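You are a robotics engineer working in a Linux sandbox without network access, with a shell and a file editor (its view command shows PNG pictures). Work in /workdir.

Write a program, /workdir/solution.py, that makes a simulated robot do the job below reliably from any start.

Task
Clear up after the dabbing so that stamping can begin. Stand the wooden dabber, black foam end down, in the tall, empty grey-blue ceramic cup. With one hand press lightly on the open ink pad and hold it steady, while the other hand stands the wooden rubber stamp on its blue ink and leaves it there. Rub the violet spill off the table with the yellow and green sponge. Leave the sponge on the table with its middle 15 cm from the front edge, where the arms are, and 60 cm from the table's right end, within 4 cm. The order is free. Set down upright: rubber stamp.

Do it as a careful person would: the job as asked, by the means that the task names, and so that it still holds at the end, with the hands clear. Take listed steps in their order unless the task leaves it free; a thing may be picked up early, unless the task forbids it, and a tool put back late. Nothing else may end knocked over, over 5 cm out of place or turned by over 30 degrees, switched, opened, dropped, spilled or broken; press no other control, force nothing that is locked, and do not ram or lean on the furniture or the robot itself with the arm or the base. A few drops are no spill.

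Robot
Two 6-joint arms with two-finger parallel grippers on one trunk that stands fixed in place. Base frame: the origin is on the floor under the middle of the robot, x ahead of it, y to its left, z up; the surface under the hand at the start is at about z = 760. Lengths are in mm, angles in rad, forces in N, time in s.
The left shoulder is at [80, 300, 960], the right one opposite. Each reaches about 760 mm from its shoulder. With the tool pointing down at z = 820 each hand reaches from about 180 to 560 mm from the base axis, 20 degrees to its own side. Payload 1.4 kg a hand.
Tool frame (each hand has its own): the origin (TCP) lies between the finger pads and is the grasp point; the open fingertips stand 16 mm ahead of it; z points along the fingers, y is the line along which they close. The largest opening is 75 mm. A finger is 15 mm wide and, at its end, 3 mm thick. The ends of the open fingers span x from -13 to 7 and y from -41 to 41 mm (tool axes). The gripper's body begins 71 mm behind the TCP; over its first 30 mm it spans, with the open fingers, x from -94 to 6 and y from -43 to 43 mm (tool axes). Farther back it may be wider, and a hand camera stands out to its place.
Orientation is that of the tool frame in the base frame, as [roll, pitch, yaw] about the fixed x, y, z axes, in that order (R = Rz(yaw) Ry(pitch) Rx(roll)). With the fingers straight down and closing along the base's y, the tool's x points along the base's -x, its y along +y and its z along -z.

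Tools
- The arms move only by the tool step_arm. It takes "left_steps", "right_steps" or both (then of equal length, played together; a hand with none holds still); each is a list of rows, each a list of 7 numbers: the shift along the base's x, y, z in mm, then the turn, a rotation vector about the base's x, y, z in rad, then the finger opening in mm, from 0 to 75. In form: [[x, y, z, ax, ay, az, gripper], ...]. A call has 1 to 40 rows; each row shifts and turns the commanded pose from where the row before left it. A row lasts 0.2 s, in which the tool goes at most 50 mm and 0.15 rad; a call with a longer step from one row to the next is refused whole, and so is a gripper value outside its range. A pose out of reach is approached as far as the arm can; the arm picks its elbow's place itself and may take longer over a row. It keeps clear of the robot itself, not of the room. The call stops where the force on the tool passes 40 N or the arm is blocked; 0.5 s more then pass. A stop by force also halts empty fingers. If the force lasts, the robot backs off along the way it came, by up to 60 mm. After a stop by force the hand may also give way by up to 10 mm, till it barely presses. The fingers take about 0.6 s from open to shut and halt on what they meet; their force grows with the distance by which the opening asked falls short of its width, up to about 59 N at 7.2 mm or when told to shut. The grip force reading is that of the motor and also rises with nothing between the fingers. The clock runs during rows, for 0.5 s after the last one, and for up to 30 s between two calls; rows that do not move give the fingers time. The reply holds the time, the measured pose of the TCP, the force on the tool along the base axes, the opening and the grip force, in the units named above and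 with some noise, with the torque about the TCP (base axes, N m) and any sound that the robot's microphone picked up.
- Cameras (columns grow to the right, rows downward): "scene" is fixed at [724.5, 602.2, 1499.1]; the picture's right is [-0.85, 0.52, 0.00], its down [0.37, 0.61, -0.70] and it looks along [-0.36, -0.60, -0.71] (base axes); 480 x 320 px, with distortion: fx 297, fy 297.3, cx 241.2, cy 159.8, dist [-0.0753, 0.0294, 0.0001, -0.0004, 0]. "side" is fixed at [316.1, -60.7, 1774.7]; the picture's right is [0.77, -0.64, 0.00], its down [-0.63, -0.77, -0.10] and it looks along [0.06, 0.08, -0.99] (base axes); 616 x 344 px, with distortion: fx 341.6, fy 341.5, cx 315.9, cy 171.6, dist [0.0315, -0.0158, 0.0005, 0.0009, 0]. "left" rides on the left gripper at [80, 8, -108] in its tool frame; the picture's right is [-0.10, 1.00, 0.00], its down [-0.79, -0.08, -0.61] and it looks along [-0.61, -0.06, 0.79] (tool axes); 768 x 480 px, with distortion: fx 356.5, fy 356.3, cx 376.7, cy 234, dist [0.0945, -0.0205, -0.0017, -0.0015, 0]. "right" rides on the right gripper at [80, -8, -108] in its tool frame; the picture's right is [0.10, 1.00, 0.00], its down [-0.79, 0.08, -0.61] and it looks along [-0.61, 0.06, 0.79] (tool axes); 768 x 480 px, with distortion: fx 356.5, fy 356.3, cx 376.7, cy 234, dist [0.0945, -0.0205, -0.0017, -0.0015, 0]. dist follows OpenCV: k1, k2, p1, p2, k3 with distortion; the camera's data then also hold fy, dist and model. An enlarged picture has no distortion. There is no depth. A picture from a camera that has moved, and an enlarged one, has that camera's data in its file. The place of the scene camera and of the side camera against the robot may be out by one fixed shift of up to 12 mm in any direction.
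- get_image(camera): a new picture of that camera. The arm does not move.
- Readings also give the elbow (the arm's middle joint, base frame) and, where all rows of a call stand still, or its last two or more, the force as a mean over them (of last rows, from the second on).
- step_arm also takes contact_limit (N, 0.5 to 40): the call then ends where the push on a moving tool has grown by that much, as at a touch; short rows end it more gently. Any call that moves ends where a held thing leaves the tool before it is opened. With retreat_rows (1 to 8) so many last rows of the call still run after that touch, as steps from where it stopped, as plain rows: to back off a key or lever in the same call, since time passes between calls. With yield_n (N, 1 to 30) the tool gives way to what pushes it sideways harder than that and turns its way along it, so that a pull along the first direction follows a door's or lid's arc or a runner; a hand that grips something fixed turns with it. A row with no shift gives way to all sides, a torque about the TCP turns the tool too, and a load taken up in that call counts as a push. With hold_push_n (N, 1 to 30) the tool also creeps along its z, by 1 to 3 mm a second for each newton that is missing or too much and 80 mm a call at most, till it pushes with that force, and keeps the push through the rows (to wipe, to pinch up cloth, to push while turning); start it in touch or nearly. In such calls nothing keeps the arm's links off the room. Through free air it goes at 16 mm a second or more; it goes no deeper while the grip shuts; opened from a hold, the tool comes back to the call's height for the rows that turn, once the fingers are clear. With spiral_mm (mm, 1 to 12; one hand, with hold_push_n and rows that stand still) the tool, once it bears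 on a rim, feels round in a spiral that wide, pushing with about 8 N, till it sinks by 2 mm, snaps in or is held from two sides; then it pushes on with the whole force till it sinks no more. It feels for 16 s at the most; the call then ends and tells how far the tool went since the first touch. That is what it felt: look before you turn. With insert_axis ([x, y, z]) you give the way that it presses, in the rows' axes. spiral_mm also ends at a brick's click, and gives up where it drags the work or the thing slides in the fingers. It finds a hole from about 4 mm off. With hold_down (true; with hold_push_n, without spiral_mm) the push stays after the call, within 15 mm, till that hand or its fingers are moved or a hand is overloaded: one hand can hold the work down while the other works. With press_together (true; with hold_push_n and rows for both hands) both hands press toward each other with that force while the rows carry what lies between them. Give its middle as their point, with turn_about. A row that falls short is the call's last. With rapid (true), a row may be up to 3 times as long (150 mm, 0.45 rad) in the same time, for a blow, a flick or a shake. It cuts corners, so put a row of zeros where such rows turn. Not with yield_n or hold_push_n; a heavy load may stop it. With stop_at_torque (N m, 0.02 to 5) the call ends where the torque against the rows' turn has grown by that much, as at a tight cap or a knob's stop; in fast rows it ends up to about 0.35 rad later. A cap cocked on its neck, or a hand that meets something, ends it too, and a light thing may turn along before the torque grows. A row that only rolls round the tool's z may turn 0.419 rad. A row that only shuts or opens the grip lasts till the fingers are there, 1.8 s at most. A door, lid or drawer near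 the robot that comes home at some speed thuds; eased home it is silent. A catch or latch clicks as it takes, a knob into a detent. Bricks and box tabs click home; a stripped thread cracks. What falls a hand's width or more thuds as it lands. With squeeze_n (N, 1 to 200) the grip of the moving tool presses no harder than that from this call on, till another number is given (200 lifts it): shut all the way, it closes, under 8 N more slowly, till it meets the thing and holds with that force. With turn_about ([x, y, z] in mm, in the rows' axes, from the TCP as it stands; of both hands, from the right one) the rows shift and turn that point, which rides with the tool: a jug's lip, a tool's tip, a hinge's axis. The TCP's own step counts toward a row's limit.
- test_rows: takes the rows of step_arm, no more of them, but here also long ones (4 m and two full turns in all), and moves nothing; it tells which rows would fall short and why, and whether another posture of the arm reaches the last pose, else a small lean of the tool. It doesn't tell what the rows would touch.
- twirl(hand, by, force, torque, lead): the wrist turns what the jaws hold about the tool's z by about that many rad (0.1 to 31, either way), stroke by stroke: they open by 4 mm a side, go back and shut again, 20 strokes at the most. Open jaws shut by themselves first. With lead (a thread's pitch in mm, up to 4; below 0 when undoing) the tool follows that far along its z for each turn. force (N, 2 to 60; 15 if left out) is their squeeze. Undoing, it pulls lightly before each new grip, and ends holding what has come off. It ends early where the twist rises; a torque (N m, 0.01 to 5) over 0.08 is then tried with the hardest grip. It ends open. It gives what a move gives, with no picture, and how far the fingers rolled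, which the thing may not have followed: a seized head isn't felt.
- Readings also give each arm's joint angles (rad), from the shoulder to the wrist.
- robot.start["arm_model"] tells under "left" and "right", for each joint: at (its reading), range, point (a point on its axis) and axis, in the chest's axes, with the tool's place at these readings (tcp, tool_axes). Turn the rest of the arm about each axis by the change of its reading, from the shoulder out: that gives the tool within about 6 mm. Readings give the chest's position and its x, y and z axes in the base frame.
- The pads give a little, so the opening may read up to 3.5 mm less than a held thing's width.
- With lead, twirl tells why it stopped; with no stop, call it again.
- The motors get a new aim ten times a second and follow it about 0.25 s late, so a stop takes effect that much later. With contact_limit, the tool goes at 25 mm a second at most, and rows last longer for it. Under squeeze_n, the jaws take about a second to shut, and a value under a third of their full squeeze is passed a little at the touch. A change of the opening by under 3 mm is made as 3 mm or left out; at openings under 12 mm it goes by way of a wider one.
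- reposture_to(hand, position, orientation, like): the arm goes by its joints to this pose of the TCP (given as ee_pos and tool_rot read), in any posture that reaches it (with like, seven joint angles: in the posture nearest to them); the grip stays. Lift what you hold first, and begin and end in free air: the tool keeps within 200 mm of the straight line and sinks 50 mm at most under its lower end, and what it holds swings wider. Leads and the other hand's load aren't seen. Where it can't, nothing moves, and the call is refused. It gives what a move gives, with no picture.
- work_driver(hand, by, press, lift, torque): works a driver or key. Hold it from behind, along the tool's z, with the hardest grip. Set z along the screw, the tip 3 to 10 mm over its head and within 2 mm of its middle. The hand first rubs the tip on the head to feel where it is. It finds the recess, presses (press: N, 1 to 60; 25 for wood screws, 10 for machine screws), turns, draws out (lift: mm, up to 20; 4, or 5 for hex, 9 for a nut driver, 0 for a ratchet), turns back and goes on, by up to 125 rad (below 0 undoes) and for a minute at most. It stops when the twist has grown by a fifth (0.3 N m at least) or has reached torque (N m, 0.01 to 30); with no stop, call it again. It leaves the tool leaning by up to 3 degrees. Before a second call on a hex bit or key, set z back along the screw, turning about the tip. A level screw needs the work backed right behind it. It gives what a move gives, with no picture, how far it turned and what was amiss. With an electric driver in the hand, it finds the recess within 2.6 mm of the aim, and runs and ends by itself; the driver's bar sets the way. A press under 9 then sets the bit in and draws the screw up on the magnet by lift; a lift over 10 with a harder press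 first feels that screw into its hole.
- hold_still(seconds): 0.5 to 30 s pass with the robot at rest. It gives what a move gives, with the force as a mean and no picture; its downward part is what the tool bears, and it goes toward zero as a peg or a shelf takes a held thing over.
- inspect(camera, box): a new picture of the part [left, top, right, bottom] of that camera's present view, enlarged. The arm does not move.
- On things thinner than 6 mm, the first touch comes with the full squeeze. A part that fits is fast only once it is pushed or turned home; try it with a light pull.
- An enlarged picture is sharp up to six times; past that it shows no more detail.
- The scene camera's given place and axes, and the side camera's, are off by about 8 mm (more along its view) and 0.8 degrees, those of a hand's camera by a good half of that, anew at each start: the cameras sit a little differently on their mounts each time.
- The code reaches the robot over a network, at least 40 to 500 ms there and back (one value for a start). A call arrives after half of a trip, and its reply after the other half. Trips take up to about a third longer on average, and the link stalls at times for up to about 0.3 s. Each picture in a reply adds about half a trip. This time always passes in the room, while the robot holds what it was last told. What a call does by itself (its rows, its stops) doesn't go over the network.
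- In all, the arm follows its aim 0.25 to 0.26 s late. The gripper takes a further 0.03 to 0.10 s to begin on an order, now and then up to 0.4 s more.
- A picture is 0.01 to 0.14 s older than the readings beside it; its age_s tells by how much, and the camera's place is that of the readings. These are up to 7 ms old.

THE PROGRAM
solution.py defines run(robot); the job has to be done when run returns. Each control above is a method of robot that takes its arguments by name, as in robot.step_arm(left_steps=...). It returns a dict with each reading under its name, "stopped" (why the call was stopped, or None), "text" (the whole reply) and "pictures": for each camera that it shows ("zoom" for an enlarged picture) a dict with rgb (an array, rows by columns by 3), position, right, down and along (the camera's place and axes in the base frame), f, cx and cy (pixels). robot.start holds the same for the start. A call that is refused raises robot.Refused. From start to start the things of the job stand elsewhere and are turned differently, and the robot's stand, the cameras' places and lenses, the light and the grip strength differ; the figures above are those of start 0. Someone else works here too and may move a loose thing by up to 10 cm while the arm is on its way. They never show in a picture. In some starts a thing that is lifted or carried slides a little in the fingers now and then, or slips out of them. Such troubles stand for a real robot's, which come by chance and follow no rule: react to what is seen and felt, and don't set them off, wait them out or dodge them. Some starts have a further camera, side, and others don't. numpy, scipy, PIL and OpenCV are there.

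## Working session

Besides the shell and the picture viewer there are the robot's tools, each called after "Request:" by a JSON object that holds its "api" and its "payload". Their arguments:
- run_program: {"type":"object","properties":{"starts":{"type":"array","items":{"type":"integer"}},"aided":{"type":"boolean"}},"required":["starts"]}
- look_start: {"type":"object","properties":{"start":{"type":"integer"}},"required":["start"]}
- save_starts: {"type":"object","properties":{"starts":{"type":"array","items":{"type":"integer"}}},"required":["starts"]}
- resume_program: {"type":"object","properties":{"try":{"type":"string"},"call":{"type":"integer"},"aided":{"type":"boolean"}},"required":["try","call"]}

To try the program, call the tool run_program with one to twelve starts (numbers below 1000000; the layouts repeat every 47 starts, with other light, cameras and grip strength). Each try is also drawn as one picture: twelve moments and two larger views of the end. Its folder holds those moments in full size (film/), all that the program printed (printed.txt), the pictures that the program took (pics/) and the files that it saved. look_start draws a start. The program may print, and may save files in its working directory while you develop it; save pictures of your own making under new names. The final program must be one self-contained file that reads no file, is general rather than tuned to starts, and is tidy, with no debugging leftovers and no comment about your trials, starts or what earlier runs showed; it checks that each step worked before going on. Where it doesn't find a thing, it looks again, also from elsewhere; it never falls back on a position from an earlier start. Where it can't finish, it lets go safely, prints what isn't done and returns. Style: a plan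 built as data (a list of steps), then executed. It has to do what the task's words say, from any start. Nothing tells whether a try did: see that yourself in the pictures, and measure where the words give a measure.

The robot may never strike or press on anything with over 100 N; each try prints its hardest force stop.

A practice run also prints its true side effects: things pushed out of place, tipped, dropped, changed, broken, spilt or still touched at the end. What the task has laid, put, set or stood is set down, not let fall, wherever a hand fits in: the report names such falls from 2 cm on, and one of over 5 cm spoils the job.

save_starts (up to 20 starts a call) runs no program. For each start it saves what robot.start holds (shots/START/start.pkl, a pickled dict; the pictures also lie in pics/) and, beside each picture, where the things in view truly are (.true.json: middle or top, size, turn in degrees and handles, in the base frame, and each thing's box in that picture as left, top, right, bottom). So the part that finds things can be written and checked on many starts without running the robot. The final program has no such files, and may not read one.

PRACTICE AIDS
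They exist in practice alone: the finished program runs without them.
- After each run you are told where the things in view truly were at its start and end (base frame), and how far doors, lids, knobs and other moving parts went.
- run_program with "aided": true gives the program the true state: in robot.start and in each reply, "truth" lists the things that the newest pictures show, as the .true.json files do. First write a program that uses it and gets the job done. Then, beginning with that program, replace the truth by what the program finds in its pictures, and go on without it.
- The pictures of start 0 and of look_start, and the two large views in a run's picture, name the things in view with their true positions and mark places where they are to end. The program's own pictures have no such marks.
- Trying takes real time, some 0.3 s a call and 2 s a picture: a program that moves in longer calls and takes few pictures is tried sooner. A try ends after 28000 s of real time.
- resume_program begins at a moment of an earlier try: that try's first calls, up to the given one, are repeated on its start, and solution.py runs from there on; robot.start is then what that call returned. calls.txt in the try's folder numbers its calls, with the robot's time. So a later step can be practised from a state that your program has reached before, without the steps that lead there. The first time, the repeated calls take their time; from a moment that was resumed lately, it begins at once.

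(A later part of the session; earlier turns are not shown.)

```bash
cd /workdir/dev; cat p7_job.py
```

```text
from p6_handle import *


# ---------------------------------------------------------------- the job

FROM_FRONT, FROM_RIGHT = 150.0, 600.0
PRESS, RUB = 3.0, 1.0
# Where a fingertip may press the pad, and how much each place is disliked: in the lid, else at the case's corners.
PRESS_POINTS = ([([x, y, 2.0], 0.002 * abs(x) + 0.003 * abs(y - 38)) for x in (-32, 0, 32) for y in (25, 38, 50)]
                + [([x, y, 16.0], 0.45) for x in (-46, 46) for y in (-63, -9)])
RUB_PATTERN = np.array([(0, 0), (0, 0.5), (0, -0.5), (0, 1), (0, -1), (1, -1), (1, 0), (1, 1), (0, 1), (-1, 1), (-1, 0),
                        (-1, -1), (0, -1), (1, -1), (1, 1), (-1, 1), (-1, -1), (0, 0)]) @ np.eye(2, 3)
CUP_MOUTH = turned((27, CUP_RIM))


class Job:
    """The steps of the job, and the check of each."""

    def __init__(self, robot):
        self.belief = Belief()
        self.arms = Arms(robot, self.belief)
        self.eyes = Eyes(robot, self.belief, self.arms)
        self.handler = Handler(self.belief, self.arms, self.eyes)
        self.corner = self.presser = None
        self.spill = np.zeros((0, 3))
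        self.stamped = self.rubbed = self.wet_known = False

    def park(self):
        """Takes the free hands out of the way; one that is hemmed in goes last."""
        hands = sorted(set(SIDE) - set(self.arms.held), key=lambda hand: -self.arms.tool(hand).at[2])
        for hand in hands:
            with suppress(Setback):
                self.arms.park(hand)
        for hand in hands:
            self.arms.park(hand)

    # Looking over the table

    def look_over(self):
        for hand in SIDE:
            self.arms.rise(hand, max(960 - self.arms.tool(hand).at[2], 10))
        self.park()
        missing = self.eyes.survey(list(SHAPES))
        views = [self.eyes.look(hand)[0] for hand in SIDE] + [self.eyes.view(camera) for camera in self.eyes.fixed]
        length, front = find_edge(views, on_table(WORK_AREA), np.arange(-400, 100, 5.0), np.arange(-600, 600, 12.0),
                                  rad(np.arange(-60, 61, 1.0)))
        if missing or length < 150:
            raise Setback(f"not found: {missing or 'the front edge'}")
        self.arms.front = front
        for seen, view in enumerate(chain(views, self.eyes.scan()), 1):
            self.spill = self.handler.blot = max(self.spill, find_spill(view, self.strip()), key=len)
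            if seen >= len(views) and len(self.spill) > 100:
                break
        self.park()

    def strip(self):
        return patch(self.arms.front, np.arange(0, 300, 3.0), np.arange(-450, 450, 3.0))

    def all_found(self):
        return len(self.spill) > 0

    # The dabber

    def stand_dabber(self):
        into_cup = Target(lambda: all_round(self.belief.things["cup"].at + CUP_FLOOR * UP, 10), "cup", 115)
        self.handler.bring("dabber", into_cup, list(SIDE))

    def wood_in_cup(self, view):
        """The area of wood that a view shows in the cup's mouth."""
        cup, inside = self.belief.things["cup"], np.zeros(view.open.shape, np.uint8)
        cv2.fillConvexPoly(inside, cv2.convexHull(view.project(cup(CUP_MOUTH)).astype(np.int32)), 1)
        return (view.colour("wood") * inside * view.open).sum() / view.scale(cup.at + CUP_RIM * UP) ** 2

    def dabber_in_cup(self):
        belief, hand = self.belief, self.handler.last_hand
        if "dabber" not in belief.lost and norm((belief.middle("dabber") - belief.middle("cup"))[:2]) > 40:
            return False
        belief.lost.add("dabber")
        mouth = belief.things["cup"](CUP_MOUTH[::4])
        self.arms.travel(hand, self.eyes.lookout(hand, mouth, self.arms.tool(hand), but=["cup", "dabber"]))
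        area = self.wood_in_cup(self.eyes.look(hand, "cup")[0])
        self.note("wood in cup", area)
        if area > 25:
            del belief.things["dabber"]
        else:
            belief.lose("dabber", belief.things["dabber"])
        return area > 25

    def note(self, *what):
        pass

    # The stamp

    def onto_ink(self, other=None):
        return Target(lambda: self.belief.things["pad"] * all_round(INK, 180), "pad", other=other)

    def pressings(self, hand):
        """Poses in which a hand's shut fingers can press the pad, how easily, and how much each is disliked."""
        heading, tilt, roll = rad(np.meshgrid(range(-60, 61, 10), range(0, 73, 6), (-85, -60, 0, 60, 85))).reshape(3, -1)
        pad, tools, dislike = self.belief.things["pad"], [], []
        for point, cost in PRESS_POINTS:
            turns = aimed(bearing(pad(point) - arm_base(hand)) + heading, tilt, roll)
            lowest = FINGERTIP[np.argmin(turns[:, 2] @ FINGERTIP.T, axis=1)]
            tools.append(Pose(pad(point) - (turns @ lowest[..., None])[..., 0], turns))
            dislike.append(cost + 0.1 * np.abs(tilt - rad(30)) + 0.03 * np.abs(roll))
        tools, dislike, stamp = Pose.row(tools), np.concatenate(dislike), pad(INK + shape_points("stamp", 120))
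        stamp = stamp, np.full(len(stamp), -15.0)
        ease = np.minimum(*(self.arms.ease(hand, tools.shifted(up * UP), 0, ["pad"], stamp, ["stamp"]) for up in (-3, 30)))
        best = np.argsort(np.where(ease > 0, dislike - ease, 9))[:min(np.count_nonzero(ease), 2000)]
        best = best[::1 + len(best) // 500]
        return tools[best], ease[best], dislike[best]

    def stampings(self, hand):
        """Good poses for a hand to leave the stamp on the ink in, each with its worth; best without a change of grasp."""
        if hand in self.arms.held:
            grasps, take, dislike = Pose.row([self.arms.held[hand][1].inverse()]), 1.0, 0.0
        else:
            grasps, take, dislike = self.handler.takings(hand, "stamp")
        target = self.onto_ink(self.arms.balls(OTHER[hand], Pose.row([self.arms.rest(OTHER[hand])])))
        leave = self.handler.leaving("stamp", target)(hand, grasps)
        worth = np.where(leave > 0, np.maximum(np.minimum(take, leave) + (take > 0.2), leave + 0.4) - dislike - 1, -9).ravel()
        order = np.argsort(-worth)[:np.count_nonzero(worth > max(worth.max() - 0.6, -2))]
        return [(worth[k], pairs(target.poses(), grasps)[k]) for k in order[::1 + len(order) // 24]]

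    def plan_press(self, hand):
        """The best way for a hand to press the pad while the other one stamps: (score, pose)."""
        presses, alone, dislike = self.pressings(hand)
        choice = (-9.0, None)
        for worth, tool in self.stampings(OTHER[hand]) if len(presses) else ():
            stamper = self.arms.balls(OTHER[hand], Pose.row([tool, tool.shifted(45 * UP), backed_off(tool)]), 60)
            ease = np.minimum(alone, self.arms.ease(hand, presses, 0, ["pad"], stamper, ["stamp"]))
            score = np.where(ease > 0, 2 * np.minimum(ease, 0.4) + 0.6 * ease - dislike + worth, -9)
            if score.max() > choice[0]:
                choice = (score.max(), presses[np.argmax(score)])
                self.eased = ease[np.argmax(score)]
        self.note("press", hand, choice[0], choice[1] is not None and self.eased, choice[1] is not None and self.belief.things["pad"].inverse()(choice[1].at))
        return choice

    def pressing_arm(self, press):
        if press is None:
            raise Setback("the pad cannot be held while the stamp is stood on it")
        return self.arms.balls(self.presser, Pose.row([press]), 0)

    def take_stamp(self):
        """Takes the stamp with the hand and the grasp that leave the other hand room to press the pad."""
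        self.stamped = False
        self.park()
        self.eyes.find("stamp")
        self.park()
        plans = {hand: self.plan_press(hand) for hand in SIDE}
        self.presser = max(plans, key=lambda hand: plans[hand][0])
        target = self.onto_ink(self.pressing_arm(plans[self.presser][1]))
        self.eyes.look(self.handler.pick("stamp", self.handler.leaving("stamp", target), [OTHER[self.presser]]))

    def hold_pad(self):
        arms, things, hand = self.arms, self.belief.things, self.presser
        arms.opening[hand] = 0.0
        for _ in range(4):
            press = self.plan_press(hand)[1]
            arms.give_way(OTHER[hand], self.pressing_arm(press))
            on_pad = things["pad"].inverse() * press
            self.eyes.locate(hand, "pad", press.shifted(40 * UP))
            if norm((things["pad"] * on_pad).at - press.at) < 15:
                arms.travel(hand, (things["pad"] * on_pad).shifted(30 * UP), 4.0)
                if self.eyes.unmoved(hand, "pad"):
                    arms.bear_on(hand, things["pad"] * on_pad, PRESS, 25, hold_down=True)
                    self.belief.put("pad", things["pad"], 5)
                    self.note("pressed", arms.tool(hand).at - (things["pad"] * on_pad).at)
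                    return self.check_hold()
        raise Setback("the pad does not stay where it was seen")

    def check_hold(self):
        """Objects unless the pressing fingers are on the pad, at its height, and push."""
        tool, push = self.arms.tool(self.presser), self.arms.readings[self.presser + "_ft_force"][2]
        x, y, _ = self.belief.things["pad"].inverse()(min(tool(FINGERTIP), key=lambda tip: tip[2]))
        self.note("hold", x, y, tip_height(tool), self.arms.readings[self.presser + "_ft_force"])
        at_height = 6 < tip_height(tool) < 28 if y < 0 else tip_height(tool) < 14
        if abs(x) > 60 or abs(y) > 76 or not at_height or push < 2:
            raise Setback("the pad is not held")

    def stand_stamp(self):
        self.handler.set_down(OTHER[self.presser], self.onto_ink(), self.check_hold)
        self.stamped = True

    def release_pad(self):
        self.arms.park(OTHER[self.presser])
        self.arms.lift_off(self.presser)

    def stamp_on_ink(self):
        if not self.stamped:
            return False
        self.park()
        self.eyes.locate(OTHER[self.presser], "stamp")
        stamp = self.belief.things["pad"].inverse() * self.belief.things["stamp"]
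        foot = stamp(slab(58, 28, 0, 0, 2)) - INK
        self.note("stamp", stamp.at - INK, np.degrees(stamp.yaw))
        return stamp.turn[2, 2] > 0.95 and (np.abs(foot[:, :2]) < [49, 30]).all()

    # The table's corner

    def find_end(self, view, near, span, depth):
        """Looks for the table's right end near a place along the front edge: (length seen, place, variance)."""
        front = self.arms.front
        length, end = find_edge([view], front * Pose([0, near, 0], spin(UP * np.pi / 2)), np.arange(-span, span, 3.0),
                                np.arange(-depth, -10, 6.0), rad(np.arange(-6, 7, 1.0)))
        point = end([0, -70, 0])
        self.note("end", view.camera, length, point, np.sqrt(self.belief.variance(view, point, front.turn[:, 1])))
        return length, front.inverse()(point)[1], self.belief.variance(view, point, front.turn[:, 1])

    def follow_edge(self, near, looks):
        """Takes the right hand's camera along the front edge till it has seen the end twice."""
        tried, ends = [], []
        self.arms.opening["right"] = 75.0
        while len(tried) < looks and len(ends) < 2:
            points = patch(self.arms.front, [30, 90], [near - 20, near + 20]).reshape(-1, 3)
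            tried.append(self.eyes.lookout("right", points, avoid=tried[len(tried) - len(ends):], steep=0.9))
            self.arms.travel("right", tried[-1])
            length, place, variance = self.find_end(self.eyes.look("right")[0], near, 350, 200)
            if length > 35 and abs(place - near) < 60:
                ends.append((length, place, variance))
            else:
                near, ends = place if length > 35 else near - 150, []
        return ends

    def measure_corner(self):
        """Measures the front edge anew, and the right end with the best fixed camera and with a hand's."""
        arms = self.arms
        self.park()
        views = [self.eyes.view(camera) for camera in self.eyes.fixed]
        length, front = find_edge(views, arms.front, np.arange(-60, 60, 2.0), np.arange(-800, 600, 10.0),
                                  rad(np.arange(-4, 4, 0.2)))
        arms.front = front if length > 300 else arms.front
        self.note("front", length, arms.front.at, np.degrees(arms.front.yaw))
        guess = arms.front.inverse()(arm_base("right"))[1] - 520
        best = max(self.find_end(view, guess, 220, 450) for view in views)
        if best[0] > 140:
            self.corner = arms.front * Pose([0, best[1], 0])
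            ends = [best] + [end for end in self.follow_edge(best[1], 2) if abs(end[1] - best[1]) < 70]
        else:
            ends = self.follow_edge(guess, 7)
        if ends:
            _, places, variances = np.transpose(ends)
            self.corner = arms.front * Pose([0, np.average(places, weights=1 / variances), 0])
        self.note("corner", self.corner is not None and (self.corner.at, self.sponge_goal()))

    def corner_known(self):
        return self.corner is not None

    # The spill

    def see_spill(self, hands):
        """Looks round the spill's place with the fixed cameras and some hands; gives its violet and its dark points."""
        self.park()
        middle = on_table(self.spill.mean(0))
        area = patch(middle, np.arange(-120, 121, 2.0), np.arange(-120, 121, 2.0))
        inside = cdist(area.reshape(-1, 3), self.spill[::4]).min(1).reshape(area.shape[:2]) < 70
        inside &= self.arms.front.inverse()(area)[..., 0] > 20
        found = []

        def examine(view):
            for name, pose in self.arms.standing().items():
                hide(view, SHAPES[name], pose, int(8 * view.scale(pose.at)) + 1)
            found.append(find_stains(view, area))
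            self.note("stains", view.camera, [int(4 * marks.sum()) for marks in found[-1]])
            self.picture(view, area, found[-1])

        for camera in self.eyes.fixed:
            examine(self.eyes.zoom(self.eyes.view(camera), middle.at))
        for hand in hands:
            self.arms.opening[hand] = 75.0
            with suppress(Setback):
                self.arms.travel(hand, self.eyes.lookout(hand, patch(middle, [-60, 0, 60], [-60, 0, 60]).reshape(-1, 3)))
                examine(self.eyes.look(hand)[0])
            self.arms.park(hand)
        violet, dark, seen = np.sum(found, 0)
        for name, pose in self.arms.standing().items():
            dark *= distance_to(name, pose, area + 5 * UP) > 15
        return area[(violet > 0) & inside], area[(dark >= np.maximum(0.6 * seen, 2)) & inside]

    def picture(self, *what):
        pass

    def measure_spill(self):
        if not self.wet_known:
            violet = self.see_spill([min(SIDE, key=lambda hand: norm(arm_base(hand) - self.spill[0]))])[0]
            self.handler.blot = np.vstack([self.handler.blot, violet])

    def rubbing(self, yaw):
        """The sponge's poses from the middle of the blot outward and round its rim, kept off the other things."""
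        frame = on_table(self.handler.blot.mean(0), yaw)
        local = frame.inverse()(self.handler.blot)
        low, high = local.min(0), local.max(0)
        places = frame((low + high) / 2 + RUB_PATTERN * np.maximum((high - low) / 2 - [20, 5, 0], [15, 25, 0]))
        rim = patch(Pose(10 * UP, frame.turn), np.linspace(-47, 47, 7), np.linspace(-32, 32, 5)).reshape(-1, 3)
        for _ in range(4):
            for name, pose in self.arms.standing(["sponge"]).items():
                lack = (8 - distance_to(name, pose, places[:, None] + rim).min(1)).clip(0)
                away = (places - pose.at) * FLAT
                places = places + away * (lack / norm(away, axis=1))[:, None]
        return Pose(places, frame.turn)

    def rubbings(self, hand, grasps):
        """Ways to rub the blot, and a table of how well each goes with each grasp."""
        ways = [self.rubbing(rad(yaw)) for yaw in range(0, 360, 15)]
        table = []
        for way in ways:
            stops = way[5:13]
            ease = self.arms.ease(hand, pairs(stops * self.handler.face("sponge"), grasps), 45, list(SHAPES)).reshape(len(stops), -1).min(0)
            inside = (np.abs(way.inverse()(self.handler.blot[::5])[..., :2]) < [40, 26]).all(-1).any(0)
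            table.append(ease * ramp(inside.mean(), 0.6, 1.0))
        return ways, np.array(table)

    def rub_spill(self):
        arms = self.arms
        hand = self.handler.pick("sponge", lambda hand, grasps: self.rubbings(hand, grasps)[1], list(SIDE))
        self.eyes.look(hand)
        grasp = arms.held[hand][1].inverse()
        ways, table = self.rubbings(hand, Pose.row([grasp]))
        self.note("rub", table.ravel())
        if table.max() <= 0:
            raise Setback("the spill is out of reach")
        way = ways[np.argmax(table[:, 0])] * self.handler.face("sponge") * grasp
        arms.travel(hand, way[0].shifted(40 * UP), 6.0)
        arms.bear_on(hand, way[0], RUB, 30)
        self.rubbed = True
        arms.drag(hand, way.at, RUB)
        arms.lift_off(hand)

    def spill_gone(self):
        if not self.rubbed:
            return False
        violet, dark = self.see_spill(SIDE)
        self.wet_known = len(violet) > 2 or len(dark) > 12
        self.note("left", len(violet), len(dark))
        if self.wet_known:
            self.handler.blot = np.vstack([violet, dark])
        return not self.wet_known

    # The sponge

    def sponge_goal(self):
        return self.corner([FROM_FRONT, FROM_RIGHT, 0])

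    def sponge_off(self):
        return norm((self.belief.middle("sponge") - self.sponge_goal())[:2]) > 15

    def leave_sponge(self):
        if self.corner is None:
            raise Setback("the sponge's place is not known")
        if "sponge" not in self.arms.standing() or self.sponge_off():
            place = Target(lambda: all_round(self.sponge_goal(), 15) * self.handler.face("sponge"))
            self.handler.bring("sponge", place, list(SIDE))

    def sponge_in_place(self):
        if self.corner is None or "sponge" not in self.arms.standing() or self.sponge_off():
            return False
        self.eyes.locate("right", "sponge")
        self.note("sponge", self.belief.middle("sponge") - self.sponge_goal(), self.sponge_goal())
        return not self.sponge_off()

    # When a step goes wrong

    def recover(self):
        """Lifts the hands, stands what they hold on the table and looks at everything anew."""
        arms = self.arms
        for hand in sorted(SIDE, key=lambda hand: -arms.tool(hand).at[2]):
            if arms.tool(hand).at[2] < TABLE_Z + 130:
                with suppress(Setback):
                    arms.rise(hand, 50)
        for action in (self.park, self.look_again, self.empty_hands, self.park):
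            with suppress(Setback):
                action()

    def look_again(self):
        self.eyes.survey(list(self.arms.standing()), scan=False)

    def empty_hands(self):
        for hand in list(self.arms.held):
            self.handler.put_aside(hand)

    def let_go(self):
        """Lowers whatever is still held onto what lies below it, and takes the hands away."""
        for hand in list(self.arms.held):
            with suppress(Setback):
                for _ in range(3):
                    self.arms.touch_down(hand, 1.5, 25)
                self.handler.release(hand, self.arms.tool(hand))
        with suppress(Setback):
            self.park()


# ---------------------------------------------------------------- the plan

Step = namedtuple("Step", "title actions check tries")

LOOK = Step("find the things", [Job.look_over], Job.all_found, 3)
DABBER = Step("stand the dabber in the cup", [Job.stand_dabber], Job.dabber_in_cup, 5)
STAMP = Step("stand the stamp on the held pad", [Job.take_stamp, Job.hold_pad, Job.stand_stamp, Job.release_pad],
             Job.stamp_on_ink, 5)
CORNER = Step("measure the table's right front corner", [Job.measure_corner], Job.corner_known, 2)
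SPILL = Step("rub the spill off", [Job.measure_spill, Job.rub_spill, Job.leave_sponge], Job.spill_gone, 5)
SPONGE = Step("leave the sponge at its place", [Job.leave_sponge], Job.sponge_in_place, 4)
PLAN = [LOOK, DABBER, STAMP, CORNER, SPILL, SPONGE, STAMP]


def went_well(job, title, actions):
    """Runs some actions or a check; after a setback, brings the arms to a safe state."""
    try:
        return [action(job) for action in actions][-1]
    except Setback as setback:
        print(f"{title}: {setback}")
        job.note("SETBACK", setback)
        job.recover()
        return False


def carry_out(job, step):
    """Works at a step till its check is passed; one that is already done is only checked."""
    job.note("STEP", step.title)
    for _ in range(step.tries):
        if went_well(job, step.title, [step.check]):
            return True
        job.note("TRY")
        went_well(job, step.title, step.actions)
    return went_well(job, step.title, [step.check])


def run(robot):
    job = Job(Robot(robot))
    done = {step.title: False for step in PLAN}
    for step in PLAN:
        done[step.title] = carry_out(job, step)
        if not done[LOOK.title]:
            break
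    job.let_go()
    for title in done:
        if not done[title]:
            print("not done:", title)
```

```bash
cd /workdir/dev; cat p5_eyes.py p6_handle.py
```

```text
from p4_rig import *


# ---------------------------------------------------------------- looking

WORK_AREA = np.array([500.0, 0.0, TABLE_Z])
# Where the left hand goes to look over the table, the right one opposite: x, y, heading and tilt.
SCAN = [(300, 100, -40, 0), (450, 80, -20, 15), (450, 330, 0, 15), (280, 400, 30, 0)]
ALIKE = [{"dabber", "stamp"}, {"cup", "pad"}]


class Eyes:
    """The cameras: they keep the belief up to date."""

    def __init__(self, robot, belief, arms):
        self.robot, self.belief, self.arms = robot, belief, arms
        pictures = robot.start["pictures"]
        self.fixed = [camera for camera in ("scene", "side") if camera in pictures]
        self.mount = {hand: measure_mount(View(hand, pictures[hand]), arms.reading(hand), arms.width(hand))
                      for hand in SIDE}
        self.looked_from = {hand: arms.reading(hand) for hand in SIDE}

    def prepared(self, view):
        """Corrects a view's camera, and marks what the arms cover."""
        self.belief.correct(view)
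        for hand in SIDE:
            if hand != view.camera:
                for middle, radius in zip(*self.arms.balls(hand)):
                    if (middle - view.eye.at) @ view.eye.turn[:, 2] > 50:
                        cv2.circle(view.open, np.round(view.project(middle)).astype(int).tolist(),
                                   int((radius + 4) * view.scale(middle)), 0.0, -1)
        return view

    def view(self, camera):
        view = View(camera, self.robot.get_image(camera=camera)["pictures"][camera])
        if camera in SIDE:
            tool, before = self.arms.reading(camera), self.looked_from[camera]
            self.belief.moved(camera, min(1.5, 0.05 + norm(tool.at - before.at) / 300
                                          + norm(spin_between(tool.turn, before.turn)) / 0.8))
            self.looked_from[camera] = tool
            view.eye, view.carrier, view.mount = tool * self.mount[camera], tool, self.mount[camera]
            hide(view, finger_parts(self.arms.width(camera)), tool)
            view.open[int(0.7 * view.size[1]):] = 0
        return self.prepared(view)

    def zoom(self, whole, point):
        half = max(110 * whole.scale(point), 20)
        middle = np.clip(whole.project(point), half, whole.size - half)
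        reply = self.robot.inspect(camera=whole.camera, box=[int(b) for b in (*(middle - half), *(middle + half))])
        return self.prepared(View(whole.camera, reply["pictures"]["zoom"], whole.white))

    def sight(self, view, name):
        """Looks for a thing at its expected place, leaving out where others cover it or blend with it."""
        whole, away = view.open.copy(), norm(self.belief.middle(name) - view.eye.at)
        for other, pose in self.arms.standing([name, *self.belief.lost]).items():
            offset = self.belief.middle(other) - view.eye.at
            covers = other != "pad" and norm(offset) < away
            if offset @ view.eye.turn[:, 2] > 60 and (covers or {name, other} in ALIKE):
                hide(view, SHAPES[other], pose, 2)
        seen = self.belief.sight(view, name)
        view.open = whole
        return seen

    def support(self, point):
        """How high the pad, if it lies there, holds up a thing."""
        x, y, _ = self.belief.things["pad"].inverse()(point)
        return INK[2] if abs(x) < 55 and -72 < y < 0 else 0.0

    def search(self, view, name, around, radius, rests, enlarge=False):
        """Searches a view for a thing whose place is not known; tells how well it was seen."""
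        for overlap, pose in candidates(view, name, around, radius, rests, 3):
            if overlap < 0.3:
                break
            middle = pose(MIDDLE[name])
            if name != "pad" and "pad" in self.belief.things:
                lifted = (view.eye.at - middle) * INK[2] / (view.eye.at - middle)[2]
                pose = pose.shifted(lifted * (self.support(middle + lifted) > 0))
            closer = self.zoom(view, middle) if enlarge else view
            saved = self.belief.covariance.copy(), dict(self.belief.things)
            self.belief.put(name, pose, 25)
            seen = self.sight(closer, name)
            if seen:
                return seen
            self.belief.covariance, self.belief.things = saved
        return 0.0

    def scan(self):
        """Views of the whole table from the free hands, taken one by one as they are asked for."""
        for hand in [hand for hand in SIDE if hand not in self.arms.held]:
            for x, y, heading, tilt in SCAN:
                self.arms.travel(hand, Pose([x, y * SIDE[hand], 970], aimed(rad(heading) * SIDE[hand], rad(tilt))), 25)
                yield self.look(hand)[0]
            self.arms.park(hand)

    def survey(self, names, scan=True):
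        """Finds things with the fixed cameras, else with those of the hands; gives those that were not found."""
        missing = list(names)
        for whole in chain(map(self.view, self.fixed), self.scan() if scan else ()):
            fixed = whole.camera in self.fixed
            for name in names if fixed else list(missing):
                known = name in self.belief.things
                found = known and name not in self.belief.lost and self.sight(whole, name)
                if not found and name in missing:
                    found = self.search(whole, name, WORK_AREA, 560, RESTS[name][:None if known else 1], fixed)
                if found and name in missing:
                    missing.remove(name)
                self.belief.correct(whole)
            if not missing and whole.camera not in self.fixed[:-1]:
                break
        return missing

    def check_load(self, view):
        """Measures how a thing sits in the fingers, and marks what it covers."""
        hand = view.camera
        name, grip = self.arms.held[hand]
        parts, tool = SHAPES[name], self.arms.tool(hand)
        pose = tool * grip
        effect = np.kron(np.eye(2), tool.turn)
        effect[:3, 3:] = np.cross(tool.turn.T, pose(MIDDLE[name]) - tool.at).T
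        loose = effect @ np.diag([3, 1, 3, 0.04, 0.2, 0.04]) ** 2 @ effect.T + np.diag([0.5, 0.5, 4] + [0.01] * 3) ** 2
        along = np.append(pose(MIDDLE[name]) - view.eye.at, np.zeros(3)) * 0.05
        apparent = loose + np.outer(along, along)
        fits = []
        for swing in (0, -0.25, 0.25):
            start = pose.swung(tool.turn[:, 1] * swing, tool.at)
            change, _, fit = fit_outline(view, parts, start, apparent, reaches=(24, 16, 10, 6, 4, 3, 3))
            change = loose @ np.linalg.solve(apparent, change)
            fits.append((agreement(view, parts, fit)[0] - 0.1 * abs(swing),
                         start.swung(change[3:], start(MIDDLE[name])).shifted(change[:3])))
        score, pose = max(fits, key=lambda item: item[0])
        self.last_load = score, pose
        if score > np.clip(agreement(view, parts, tool * grip)[0] + 0.15, 0.6, 0.8):
            self.arms.held[hand] = name, tool.inverse() * pose
        hide(view, parts, tool * self.arms.held[hand][1])

    def look(self, hand, name=None):
        """Takes in all that a hand's camera shows; gives the view and how well it shows the named thing."""
        view, seen = self.view(hand), 0.0
        if hand in self.arms.held:
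            self.check_load(view)
        for other, pose in self.arms.standing([name, *self.belief.lost]).items():
            offset = self.belief.middle(other) - view.eye.at
            if norm(offset) < 520 and offset @ view.eye.turn[:, 2] > 80 and agreement(view, SHAPES[other], pose)[1] > 0.6:
                self.sight(view, other)
        if name:
            around = on_table(self.belief.middle(name)).at
            seen = (self.sight(view, name) or self.search(view, name, around, 145, RESTS[name][:1])
                    or self.search(view, name, around, 145, RESTS[name][1:]))
        return view, seen

    def unmoved(self, hand, name):
        """Looks once more with a hand's camera, else with the fixed ones: is a thing still where it was?"""
        before = self.belief.middle(name)
        for view in chain([self.look(hand)[0]], map(self.view, self.fixed)):
            if self.sight(view, name) or self.search(view, name, before * FLAT + TABLE_Z * UP, 145, RESTS[name],
                                                     view.camera != hand):
                break
        return norm(self.belief.middle(name) - before) < 15

    def lookout(self, hand, points, near=None, avoid=(), but=(), steep=0.6):
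        """A pose from which a hand's camera sees some points well, if possible close to another pose."""
        middle, mount = points.mean(0), self.mount[hand]
        toward = bearing(middle - arm_base(hand))
        turns = [aimed(toward + rad(heading), rad(tilt)) for heading in range(-60, 61, 20) for tilt in range(-10, 61, 12)]
        if near is not None:
            turns += [near.turn @ spin([0, rad(less), 0]) for less in (0, 10, 20, 30)]
        sights = np.array([away * spin([-rad(side), 0, 0]) @ spin([0, -rad(up), 0]) @ UP for away in (170, 215, 265, 320)
                           for side in (-20, 0, 20) for up in (13, 20, 26)])
        turns = np.array(turns)[:, None]
        tools = Pose.row([Pose(middle - (turns @ (sights + mount.at)[..., None])[..., 0], turns)])
        local = tools.inverse()(points) - mount.at
        up, side = np.arctan2(-local[..., 0], local[..., 2]), np.arctan2(local[..., 1], local[..., 2])
        shown = ramp(up, rad(3), rad(8)) * ramp(up, rad(40), rad(30)) * ramp(np.abs(side), rad(42), rad(34))
        low = tools.at[:, 2] < TABLE_Z + 70
        ease = np.where((shown.mean(1) > 0.4) & ~low, 1.0, 0.0)
        ease[ease > 0] = self.arms.ease(hand, tools[ease > 0], self.arms.opening[hand])
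        if not ease.any():
            raise Setback(f"the {hand} hand cannot get a view")
        tools, shown, ease = tools[ease > 0], shown[ease > 0], ease[ease > 0]
        eyes = tools(mount.at)
        rays = points[None, :, None] + (eyes[:, None, None] - points[None, :, None]) * np.linspace(0.05, 0.7, 9)[:, None]
        gaps = [distance_to(name, pose, rays) for name, pose in self.arms.standing(but).items()]
        if hand in self.arms.held:
            name, grip = self.arms.held[hand]
            gaps.append(distance_to(name, grip, (rays - tools.at[:, None, None]) @ tools.turn[:, None]))
        gaps.append(ball_gap(rays.reshape(-1, 1, 3), np.zeros(1), self.arms.balls(OTHER[hand])).reshape(rays.shape[:3]))
        shown = shown * ramp(np.min(gaps, (0, 3)), 2, 12)
        for name, pose in self.arms.standing([*but, "pad"]).items():
            shown *= 0.7 + 0.3 * ramp(distance_to(name, pose, 2 * points[:, None] - rays).min(2), 2, 12)
        away = norm(eyes - middle, axis=1)
        score = 3 * shown.mean(1) + 1.5 * ease - away / 400 + 1.5 * ramp((eyes[:, 2] - middle[2]) / away, steep - 0.4, steep)
        if near is not None:
            score -= 0.7 * norm(spin_between(tools.turn, near.turn), axis=1) + norm(tools.at - near.at, axis=1) / 300
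        for pose in avoid:
            score -= ramp(norm(eyes - pose(mount.at), axis=1), 160, 40)
        return tools[int(np.argmax(score))]

    def locate(self, hand, name, near=None):
        """Brings a hand's camera to a thing and measures its place, from several sides if need be."""
        tried = []
        for attempt in range(4):
            before = self.belief.middle(name)
            points = self.belief.things[name](shape_points(name, 12))
            tried.append(self.lookout(hand, points, None if attempt > 1 else near, tried, [name]))
            self.arms.travel(hand, tried[-1])
            seen = self.look(hand, name)[1]
            shift = self.belief.middle(name) - before
            if seen and norm(shift) > 45:
                tried, near = [], None if near is None else near.shifted(shift)
            elif seen > 0.4:
                return
            elif attempt > 0:
                self.arms.park(hand)
                self.survey([name], scan=attempt > 1)
        raise Setback(f"the {name} is not seen")

    def find(self, name):
        """Makes sure that a thing's place is known."""
        if name in self.belief.lost and self.survey([name], scan=False):
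            place = self.belief.middle(name)
            self.locate(min(SIDE, key=lambda hand: norm(place - arm_base(hand))), name)
from p5_eyes import *


# ---------------------------------------------------------------- taking and setting down

def grasps_at(height, headings, tilts, liked, leans=(0,)):
    """Tool poses on a thing's upright axis, and how much each is disliked; a lean lowers one finger."""
    heading, tilt, lean = (rad(x).ravel() for x in np.meshgrid(headings, tilts, leans))
    turns = aimed(heading, tilt) @ spin(np.outer(lean, [1, 0, 0]))
    return (Pose(np.outer(height + 19 * np.abs(lean), UP) + turns @ [3.0, 0, 0], turns),
            0.25 * np.abs(tilt - rad(liked)) + 2 * np.abs(lean))


GRASPS = {"dabber": grasps_at(90, range(0, 360, 10), range(-140, 141, 10), 35),
          "stamp": grasps_at(61, range(0, 360, 10), range(-130, 131, 7), 30),
          "sponge": grasps_at(24, (0, 180), range(-45, 46, 5), 15, range(-16, 17, 4))}
# Finger openings to take a thing, to hold it and to leave it, and the least and most at which it is held.
GRIPS = {"dabber": (46, 0, 30, 3, 13), "stamp": (66, 0, 60, 22, 35), "sponge": (75, 24, 75, 17, 40)}
SQUEEZE = 35
FINGERTIP = np.array([[-5.0, 0, 15.5], [7.0, 0, 15.5]])


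def backed_off(tools):
    """The poses from which the fingers go round a thing, and to which they leave it."""
    return tools.shifted(-40 * tools.turn[..., 2] + 22 * UP)


def seated(name, grasps):
    """The grasps once a thing has settled in the fingers: the sponge turns its flat sides to them."""
    if name != "sponge":
        return grasps
    across = grasps.turn[..., 1]
    return Pose(grasps.at, spin(np.cross(across, np.sign(across[..., 1:2]) * [0, 1, 0])) @ grasps.turn)


def tip_height(tools):
    """How far the fingertips are above the table."""
    return tools(FINGERTIP)[..., 2].min(-1) - TABLE_Z


def pairs(poses, grasps):
    return Pose.row([Pose(poses.at[:, None], poses.turn[:, None]) * grasps])


# Where a thing is to go. poses() gives the poses that will do; the support is looked at first; the thing comes
# down from rise above; other holds the balls of the other arm, if that is yet to move.
Target = namedtuple("Target", "poses support rise other", defaults=(None, 40, None))


class Handler:
    """Takes things and sets them down."""

    def __init__(self, belief, arms, eyes):
        self.belief, self.arms, self.eyes = belief, arms, eyes
        self.blot = np.zeros((0, 3))
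        self.last_hand = "right"

    def over_rim(self, tools):
        """How much higher the tool must stay for the opened fingers to clear the cup's rim."""
        balls = gripper_balls(GRIPS["dabber"][2])[:FINGER_BALLS]
        middles = self.belief.things["cup"].inverse()(tools(balls[:, :3]))
        near = np.abs(norm(middles[..., :2], axis=-1) - 32.5) < balls[:, 3] + 6
        return np.where(near, CUP_RIM + 2 + balls[:, 3] - middles[..., 2], 0).max(-1).clip(0)

    def ease(self, hand, name, poses, grasps, support=None, rise=40, other=None):
        """A table of how easily a thing at each pose is taken or left with each grasp."""
        tools = pairs(poses, grasps)
        ease = np.where(np.abs(tools.turn[:, 2, 1]) < 0.3, 1.0, 0.0)
        if support == "cup":
            ease *= ramp(self.over_rim(tools), 15, 0)
        opening = GRIPS[name][2 if support else 0]
        for stage in (tools, tools.shifted(rise * UP), backed_off(tools)):
            if ease.any():
                there = self.arms.ease(hand, stage[ease > 0], opening, (name, support), other)
                ease[ease > 0] = np.minimum(ease[ease > 0], there)
        return ease.reshape(len(poses), len(grasps))

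    def face(self, name):
        """How a thing is to rest: upright, but the sponge as it lies."""
        return RESTS[name][int(name == "sponge" and self.belief.things[name].turn[2, 2] < 0)][0]

    def grasps(self, name, pose):
        """The grasps for a thing that rests in that pose, raised till the fingertips are above the table."""
        tools = pose * self.face(name) * GRASPS[name][0]
        return pose.inverse() * tools.shifted(np.outer((1 - tip_height(tools)).clip(0, 20), UP))

    def takings(self, hand, name):
        """The grasps for a thing where it is, and how easy and how disliked each of them is."""
        pose = self.belief.things[name]
        grasps = self.grasps(name, pose)
        dislike = GRASPS[name][1] + np.abs((pose * grasps).turn[:, 2, 1])
        return grasps, self.ease(hand, name, Pose.row([pose]), grasps)[0], dislike

    def choose(self, hands, name, leave):
        """The best way to move a thing, with leave(hand, grasps) to rate the other end: (ease, hand, grasp)."""
        choices = []
        for hand in hands:
            grasps, take, dislike = self.takings(hand, name)
            other = np.zeros(len(take))
            if take.any():
                other[take > 0] = leave(hand, seated(name, grasps[take > 0])).max(0)
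            ease = np.minimum(take, other)
            score = np.where(ease > 0, ease + 0.15 * (take + other) - dislike, -9)
            choices.append((score.max(), ease[np.argmax(score)], hand, grasps[np.argmax(score)]))
        return max(choices, key=lambda choice: choice[0])[1:]

    def leaving(self, name, target):
        return lambda hand, grasps: self.ease(hand, name, target.poses(), grasps, target.support, target.rise, target.other)

    def lies(self, name):
        return abs(self.belief.things[name].turn[2, 2]) < 0.7

    def free_spots(self, name, lying=False):
        """Poses for a thing on the bare table near the front edge: upright, or lying as it does now."""
        places = patch(self.arms.front, np.arange(75, 260, 45), np.arange(-300, 301, 60)).reshape(-1, 3)
        room = np.min([distance_to(other, pose, places + 8 * UP) for other, pose in self.arms.standing([name]).items()], 0)
        if len(self.blot):
            room = np.minimum(room, norm(places[:, None] - self.blot, axis=2).min(1))
        places = places[room > min(70, room.max() - 1)]
        places = places[np.argsort(norm(places - (self.belief.middle(name) + WORK_AREA) / 2, axis=1))[:10]]
        rest = resting(name, self.belief.things[name].turn) if lying else self.face(name)
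        return Pose.row([all_round(place, 45) for place in places]) * rest

    def stopover(self, name, leave, first_hands, hands, lying=False):
        """The best place to put a thing so that it can be taken anew: (ease, target)."""
        spots = self.free_spots(name, lying)
        anew = self.grasps(name, spots[0])

        def reach(hand, grasps, ease):
            good = np.argsort(-ease)[:np.count_nonzero(ease > 0.5 * ease.max())]
            good = good[::1 + len(good) // 60]
            return np.minimum(self.ease(hand, name, spots, seated(name, grasps[good])), ease[good]).max(1, initial=0)

        even = anew[np.abs((spots[0] * anew).turn[:, 2, 1]) < 0.1]
        there = np.max([reach(hand, *self.takings(hand, name)[:2]) for hand in first_hands], 0)
        onward = np.max([reach(hand, even, leave(hand, even).max(0)) for hand in hands], 0)
        best = np.argmax(np.minimum(there, onward) + 0.1 * (there + onward))
        return min(there[best], onward[best]), Target(lambda: spots[[best]])

    def rearrange(self, name, leave, hands, ease=0.0):
        """Puts a thing down anew if that brings it within better reach; one that lies may have to be turned first."""
        better, spot = self.stopover(name, leave, SIDE, hands)
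        if better <= ease + 0.1 and self.lies(name):
            upright = self.free_spots(name)[::3]
            better, spot = self.stopover(name, self.leaving(name, Target(lambda: upright)), SIDE, SIDE, lying=True)
        if better > ease + 0.1:
            self.arms.park(self.bring(name, spot, list(SIDE), stopovers=0))
        return better > ease + 0.1

    def take(self, hand, name, grasp):
        """Takes a thing that the hand has just looked at and lifts it; tells whether it was still there."""
        arms, things = self.arms, self.belief.things
        _, shut, _, thinnest, thickest = GRIPS[name]
        before = self.belief.middle(name)
        arms.travel(hand, backed_off(things[name] * grasp), 3.0)
        if not self.eyes.look(hand, name)[1] or norm(self.belief.middle(name) - before) > 15:
            return False
        arms.arrive(hand, backed_off(things[name] * grasp), 3.0)
        arms.arrive(hand, things[name] * grasp, 2.0, 10)
        if tip_height(things[name] * grasp) < 2:
            arms.touch_down(hand, 1.0, 3)
        arms.grip(hand, shut, 5, squeeze_n=SQUEEZE)
        if not (arms.holds(hand) and thinnest < arms.width(hand) < thickest):
            arms.grip(hand, GRIPS[name][0])
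            arms.arrive(hand, backed_off(arms.tool(hand)), 12, 10)
            self.belief.put(name, things[name], 30)
            return False
        grip = seated(name, things[name].inverse() * arms.tool(hand)).inverse()
        arms.held[hand], self.last_hand = (name, grip.shifted([0, -grip(grasp.at)[1], 0])), hand
        arms.rise(hand, 40)
        return True

    def pick(self, name, leave, hands, stopovers=3):
        """Gets a thing into one of the hands with a grasp that leave() rates well; gives the hand."""
        for hand, (held, grip) in list(self.arms.held.items()):
            if held == name and hand in hands and leave(hand, Pose.row([grip.inverse()])).max() > 0:
                return hand
            self.put_aside(hand)
            self.arms.park(hand)
        self.eyes.find(name)
        looked = None
        for _ in range(9):
            ease, hand, grasp = self.choose(hands, name, leave)
            if looked in hands and hand != looked:
                ease, hand, grasp = max((ease - 0.2, hand, grasp), self.choose([looked], name, leave), key=lambda x: x[0])
            if ease < 0.2 and stopovers and self.rearrange(name, leave, hands, ease):
                looked, stopovers = None, stopovers - 1
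                continue
            if ease <= 0:
                raise Setback(f"the {name} is out of reach")
            if hand != looked:
                if OTHER[hand] in hands:
                    self.arms.park(OTHER[hand])
                self.arms.opening[hand] = GRIPS[name][0]
                self.eyes.locate(hand, name, self.belief.things[name] * grasp)
                looked = hand
            elif self.take(hand, name, grasp):
                return hand
            else:
                self.eyes.locate(hand, name, self.belief.things[name] * grasp)
        raise Setback(f"the {name} could not be taken")

    def landing(self, hand, target):
        """The best tool pose to leave the thing, as it is held, at a target: (ease, pose)."""
        name, grip = self.arms.held[hand]
        poses = target.poses()
        ease = self.leaving(name, target)(hand, Pose.row([grip.inverse()]))[:, 0]
        turn = norm(spin_between((poses * grip.inverse()).turn, self.arms.tool(hand).turn), axis=1)
        best = np.argmax(np.where(ease > 0, ease - 0.1 * turn, -9))
        return ease[best], poses[best] * grip.inverse()

    def hover(self, hand, target):
        """Carries the held thing to just above its target, and makes sure that the support is still there."""
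        arms = self.arms
        for _ in range(3):
            if target.support:
                self.eyes.locate(hand, target.support, self.landing(hand, target)[1].shifted(target.rise * UP))
            else:
                self.eyes.look(hand)
            ease, tool = self.landing(hand, target)
            if ease <= 0:
                raise Setback(f"the {arms.held[hand][0]} cannot be brought to its place as it is held")
            arms.travel(hand, tool.shifted(target.rise * UP), 6.0)
            if not target.support:
                self.eyes.look(hand)
            if not target.support or self.eyes.unmoved(hand, target.support):
                return
        raise Setback(f"the {target.support} is not where it was seen")

    def set_down(self, hand, target, guard=lambda: None):
        """Stands the held thing at its target, unless guard() objects, opens the fingers and backs off."""
        arms = self.arms
        self.hover(hand, target)
        name, grip = arms.held[hand]
        tools, now = target.poses() * grip.inverse(), arms.tool(hand)
        tool = tools[np.argmin(norm(tools.at - now.at, axis=1) + 100 * norm(spin_between(tools.turn, now.turn), axis=1))]
        arms.arrive(hand, tool.shifted(target.rise * UP), 3.0)
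        arms.arrive(hand, tool.shifted(14 * UP), 3.0, 10)
        guard()
        arms.touch_down(hand, 1.5)
        if arms.tool(hand).at[2] > tool.at[2] + 20:
            raise Setback(f"the {name} does not get down to its place")
        if target.support == "cup":
            self.belief.put("cup", self.belief.things["cup"], 5)
        self.release(hand, tool)

    def release(self, hand, tool):
        """Opens the fingers, with the tool taken to be at that pose, and backs off."""
        name, grip = self.arms.held.pop(hand)
        self.belief.put(name, tool * grip, 6)
        self.arms.grip(hand, GRIPS[name][2], 4)
        self.arms.arrive(hand, backed_off(self.arms.tool(hand)), 12, 10)

    def bring(self, name, target, hands, stopovers=3):
        """Brings a thing to its target; gives the hand that did it."""
        hand = self.pick(name, self.leaving(name, target), hands, stopovers)
        self.set_down(hand, target)
        return hand

    def put_aside(self, hand):
        """Stands the held thing on a free spot of the table."""
        spots = self.free_spots(self.arms.held[hand][0])
        self.set_down(hand, Target(lambda: spots))
```

```bash
cd /workdir/dev; cat devlog.py; awk '$2>="#060"' ../runs/023_start12/log.txt | head -0; grep -n "" ../runs/023_start12/log.txt | sed -n '1,3p' | cut -c1-200; grep -E "^ *[0-9.]+ #(6[4-9]|7[01]|14[0-9]|15[01]) " ../runs/023_start12/log.txt | cut -c1-260
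```

```text
# development only: logs what the program sees and does against the truth
import sys,time; sys.path.insert(0,'/workdir/dev')
import numpy as np, cv2
from dv import NAMES, truepose, draw
np.set_printoptions(linewidth=200,suppress=True,precision=1)
class Spy:
    def __init__(s,robot,G):
        s.robot=robot; s.start=robot.start; s.Refused=robot.Refused; s.truth={}; s.f=open('log.txt','w'); s.n=0; s.G=G; s.t=0; s.note(robot.start); s.k=0; s.stains=[]
    def say(s,*a): print('%6.1f #%d'%(s.t,s.n),*a,file=s.f,flush=True)
    def held(s): return [NAMES[n] for n,_ in s.job.arms.held.values()] if 'job' in s.__dict__ else []
    def note(s,r):
        s.t=r.get('time',s.t)
        for t in r.get('truth') or []:
            if 'centre' in t:
                o=s.truth.get(t['name']); s.truth[t['name']]=t
                if o and t['name'] in NAMES.values() and np.abs(np.array(o['centre'])-t['centre']).max()>1.5 and (t['name'] in('ink pad','brush pot') or t['name'] not in s.held()): s.say('NOTE moved',t['name'],np.array(t['centre'])-o['centre'],'to',np.array(t['centre']),'tilt',t.get('tilt'))
    def __getattr__(s,name):
        f=getattr(s.robot,name)
        def call(**k):
            r=f(**k); s.n+=1; s.note(r)
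            if name in('step_arm','hold_still'):
                for h in('left','right'):
                    if h+'_steps' in k or name=='hold_still':
                        R=np.array(k.get(h+'_steps',[[0]*7]))
                        s.say(' ',h[0],len(R),R[:,:3].sum(0),'->',np.array(r[h+'_ee_pos']),'F',np.array(r[h+'_ft_force']),'w',r[h+'_grip_width'],r[h+'_grip_force'],{a:b for a,b in k.items() if 'steps' not in a} or '',r['stopped'] or '', r['text'][-300:] if 'sound' in r['text'].lower() or 'hear' in r['text'].lower() else '')
            return r
        return call
def attach(G,spy):
    Eyes,Belief=G['Eyes'],G['Belief']; SH=G['SHAPES']
    sight=Belief.sight
    def sight2(s,view,name):
        r=sight(s,view,name); o=''
        t=spy.truth.get(NAMES[name])
        if t: o='err %s tilt %s'%((s.middle(name)-t['centre']),t.get('tilt'))
        spy.say('    sight',view.camera,name,'OK' if r else 'NO',np.round(s.last[1:4],2).tolist(),s.last[4][:3],o); return r
    Belief.sight=sight2
    look=Eyes.look; recs=[]
    def picture(job,view,area,found):
        im=view.sample(view.rgb,view.project(area)); im[~found[2]]//=2; m=im.copy(); m[found[1]]=(255,160,0); m[found[0]]=(255,0,255)
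        spy.stains=spy.stains+[cv2.resize(np.vstack([im,m])[:,:,::-1],None,fx=1.4,fy=1.4,interpolation=cv2.INTER_NEAREST)]; cv2.imwrite('stains.png',np.hstack(spy.stains))
    G['Job'].picture=picture
    def look2(s,hand,name=None):
        s.last_load=None; v,r=look(s,hand,name); im=v.rgb.copy(); im[v.open<.5]//=2
        for n,p in s.arms.standing().items():
            if (s.belief.middle(n)-v.eye.at)@v.eye.turn[:,2]>60: draw(v,SH[n],p,im)
        o=''
        if s.last_load and hand in s.arms.held:
            n,g=s.arms.held[hand]; draw(v,SH[n],s.last_load[1],im,(0,255,0)); p=s.arms.tool(hand)*g; t=spy.truth.get(NAMES[n])
            o='load %.2f at %s axis %s'%(s.last_load[0],g.at,g.turn[:,2]*100)+(' err %s'%(p(G['MIDDLE'][n])-t['centre']) if t else '')
        spy.k+=1; cv2.putText(im,'%d %s %s %.2f'%(spy.k,hand,name,r),(5,470),0,1,(255,255,0),2); cv2.imwrite('look%02d.jpg'%spy.k,im[:,:,::-1])
        spy.say('look',spy.k,hand,name,'%.2f'%r,'cam',s.belief.error[hand][:3],np.degrees(s.belief.error[hand][6:]),o); return v,r
    Eyes.look=look2
1:   0.0 #0 NOTE STEP find the things
2:   0.0 #0 NOTE TRY
3:   1.8 #1   l 5 [ 0.   0.  74.4] -> [398.2 296.6 953.3] F [ 0.3  0.9 -0.4] w 74.9 0.1   
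  81.3 #64   r 1 [-3.3 -3.8 -8. ] -> [627.5  75.6 806.3] F [2.4 2.4 0.6] w 0.0 7.4   
  81.3 #65     sight right pad NO [0.0, 0.0, 12.68] [-8.4 -6.5  5.7] err [1.8 1.3 0. ] tilt 0
  81.3 #65 look 13 right None 0.00 cam [-0.2  0.5 -0.1] [ 0.8 -0.  -0.3  0.1 -1.8 -2. ] 
  81.3 #65     sight right pad NO [0.0, 0.0, 12.68] [-8.4 -6.5  5.7] err [1.8 1.3 0. ] tilt 0
  81.3 #65     sight right pad NO [0.01, 0.24, 0.28] [ 6.8 -2.9 -0.4] err [-36.4 -21.8   0. ] tilt 0
  81.3 #65     sight right pad NO [0.0, 0.0, 1.81] [1.6 2.7 4.2] err [-37.6  20.8   0. ] tilt 0
  81.3 #65     sight right pad NO [0.0, 0.0, 1.01] [-4.7 -0.2  0.9] err [-65.    2.2   0. ] tilt 0
  81.3 #66     sight scene pad OK [0.98, 0.98, 3.31] [ 0.9 -0.2  3.6] err [1.8 0.9 0. ] tilt 0
  85.8 #67   r 34 [-32.9  51.6 -13.9] -> [617.1  87.3 796.1] F [ 0.3 -0.3  0.7] w 0.0 6.7   
  91.5 #68   r 25 [-22.5  39.9  -3.7] -> [588.6  72.1 790.2] F [ 0.7 -0.7  0. ] w 0.0 6.9   
  92.4 #69   r 19 [ 6.  55.1  2.2] -> [588.6  72.1 790.2] F [ 1.  -1.1 -0.1] w 0.0 7.2   
  93.3 #70   r 19 [ 6.  55.1  2.2] -> [587.   72.  789.3] F [ 0.3 -0.6  0. ] w 0.0 6.8   
  94.2 #71   r 19 [ 7.6 55.2  3.1] -> [587.1  72.1 789.8] F [ 2.4  0.5 -2.2] w 0.0 7.3   
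  94.2 #71 NOTE SETBACK the right hand does not get to its place
 199.6 #140   r 19 [316.3 410.5 -59.2] -> [577.2  84.5 927.3] F [-3.5 -5.2  2.5] w 0.0 6.9   
 199.6 #141     sight right pad OK [0.89, 1.0, 0.86] [-0.4  2.  -0.9] err [-0.1  0.6  0. ] tilt 0
 199.6 #141 look 26 right pad 0.89 cam [ 0.3 -0.1  0.1] [ 0.8 -0.1 -0.1  0.3 -1.8 -2. ] 
 201.5 #142   r 4 [  48.7   -9.5 -119. ] -> [627.2  78.8 807.7] F [-2.  -0.3  0.3] w 0.0 7.1   
 201.5 #143     sight right pad NO [0.0, 0.0, 14.0] [-8.3 -6.6  6.3] err [-0.1  0.6  0. ] tilt 0
 201.5 #143 look 27 right None 0.00 cam [ 0.2 -0.   0.1] [ 0.8 -0.1 -0.1  0.3 -1.8 -2. ] 
 201.5 #143     sight right pad NO [0.0, 0.0, 14.0] [-8.3 -6.6  6.3] err [-0.1  0.6  0. ] tilt 0
 201.5 #143     sight right pad NO [0.0, 0.0, 0.73] [-6.9 -5.7  2.3] err [-64.5  20.8   0. ] tilt 0
 201.5 #143     sight right pad NO [0.0, 0.0, 1.8] [  7.6 -28.6   0.6] err [-40.2 -15.3   0. ] tilt 0
 201.5 #143     sight right pad NO [0.0, 0.0, 0.15] [ 6.  -0.2  0.8] err [-33.6  23.1   0. ] tilt 0
 201.5 #144     sight scene pad OK [0.99, 0.97, 0.72] [0.5 0.7 2.7] err [-0.1  0.5  0. ] tilt 0
 211.9 #145 NOTE moved varnish dabber [63. -2.  1.] to [675. -10. 817.] tilt 3
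 211.9 #145 NOTE moved brush pot [61. -5.  0.] to [670. -12. 807.] tilt 0
 211.9 #145   r 40 [50.2  8.8 -9.8] -> [676.5  92.9 809.4] F [-9.8 -4.1  3.3] w 0.0 7.3   
 220.6 #146 NOTE moved varnish dabber [ 2. -6.  0.] to [677. -16. 817.] tilt 5
 220.6 #146 NOTE moved brush pot [ 3. -8.  1.] to [673. -20. 808.] tilt 0
 220.6 #146   r 40 [50.2  8.8 -9.8] -> [655.1  87.6 819.2] F [1.8 2.1 1.6] w 0.0 7.3   
 223.5 #147   r 11 [13.8  2.4 -2.7] -> [648.9  89.2 823.5] F [0.4 0.5 3.4] w 0.0 6.3   
 225.4 #148   r 40 [ 92.5   9.6 -38.1] -> [647.4  89.5 824.8] F [1.1 2.  1.4] w 0.0 7.6   
 226.5 #149   r 40 [ 94.    9.3 -39.4] -> [646.9  90.1 826.3] F [-0.4  2.1  2.4] w 0.0 6.8   
 227.3 #150   r 40 [ 94.5   8.7 -40.9] -> [646.8  90.1 826.2] F [1.  0.5 2.2] w 0.0 7.3   
 228.8 #151   r 40 [ 94.6   8.7 -40.8] -> [645.7  90.1 826.1] F [-1.  -1.3  5. ] w 0.0 7.2   
 228.8 #151 NOTE SETBACK the right hand does not get to its place
```

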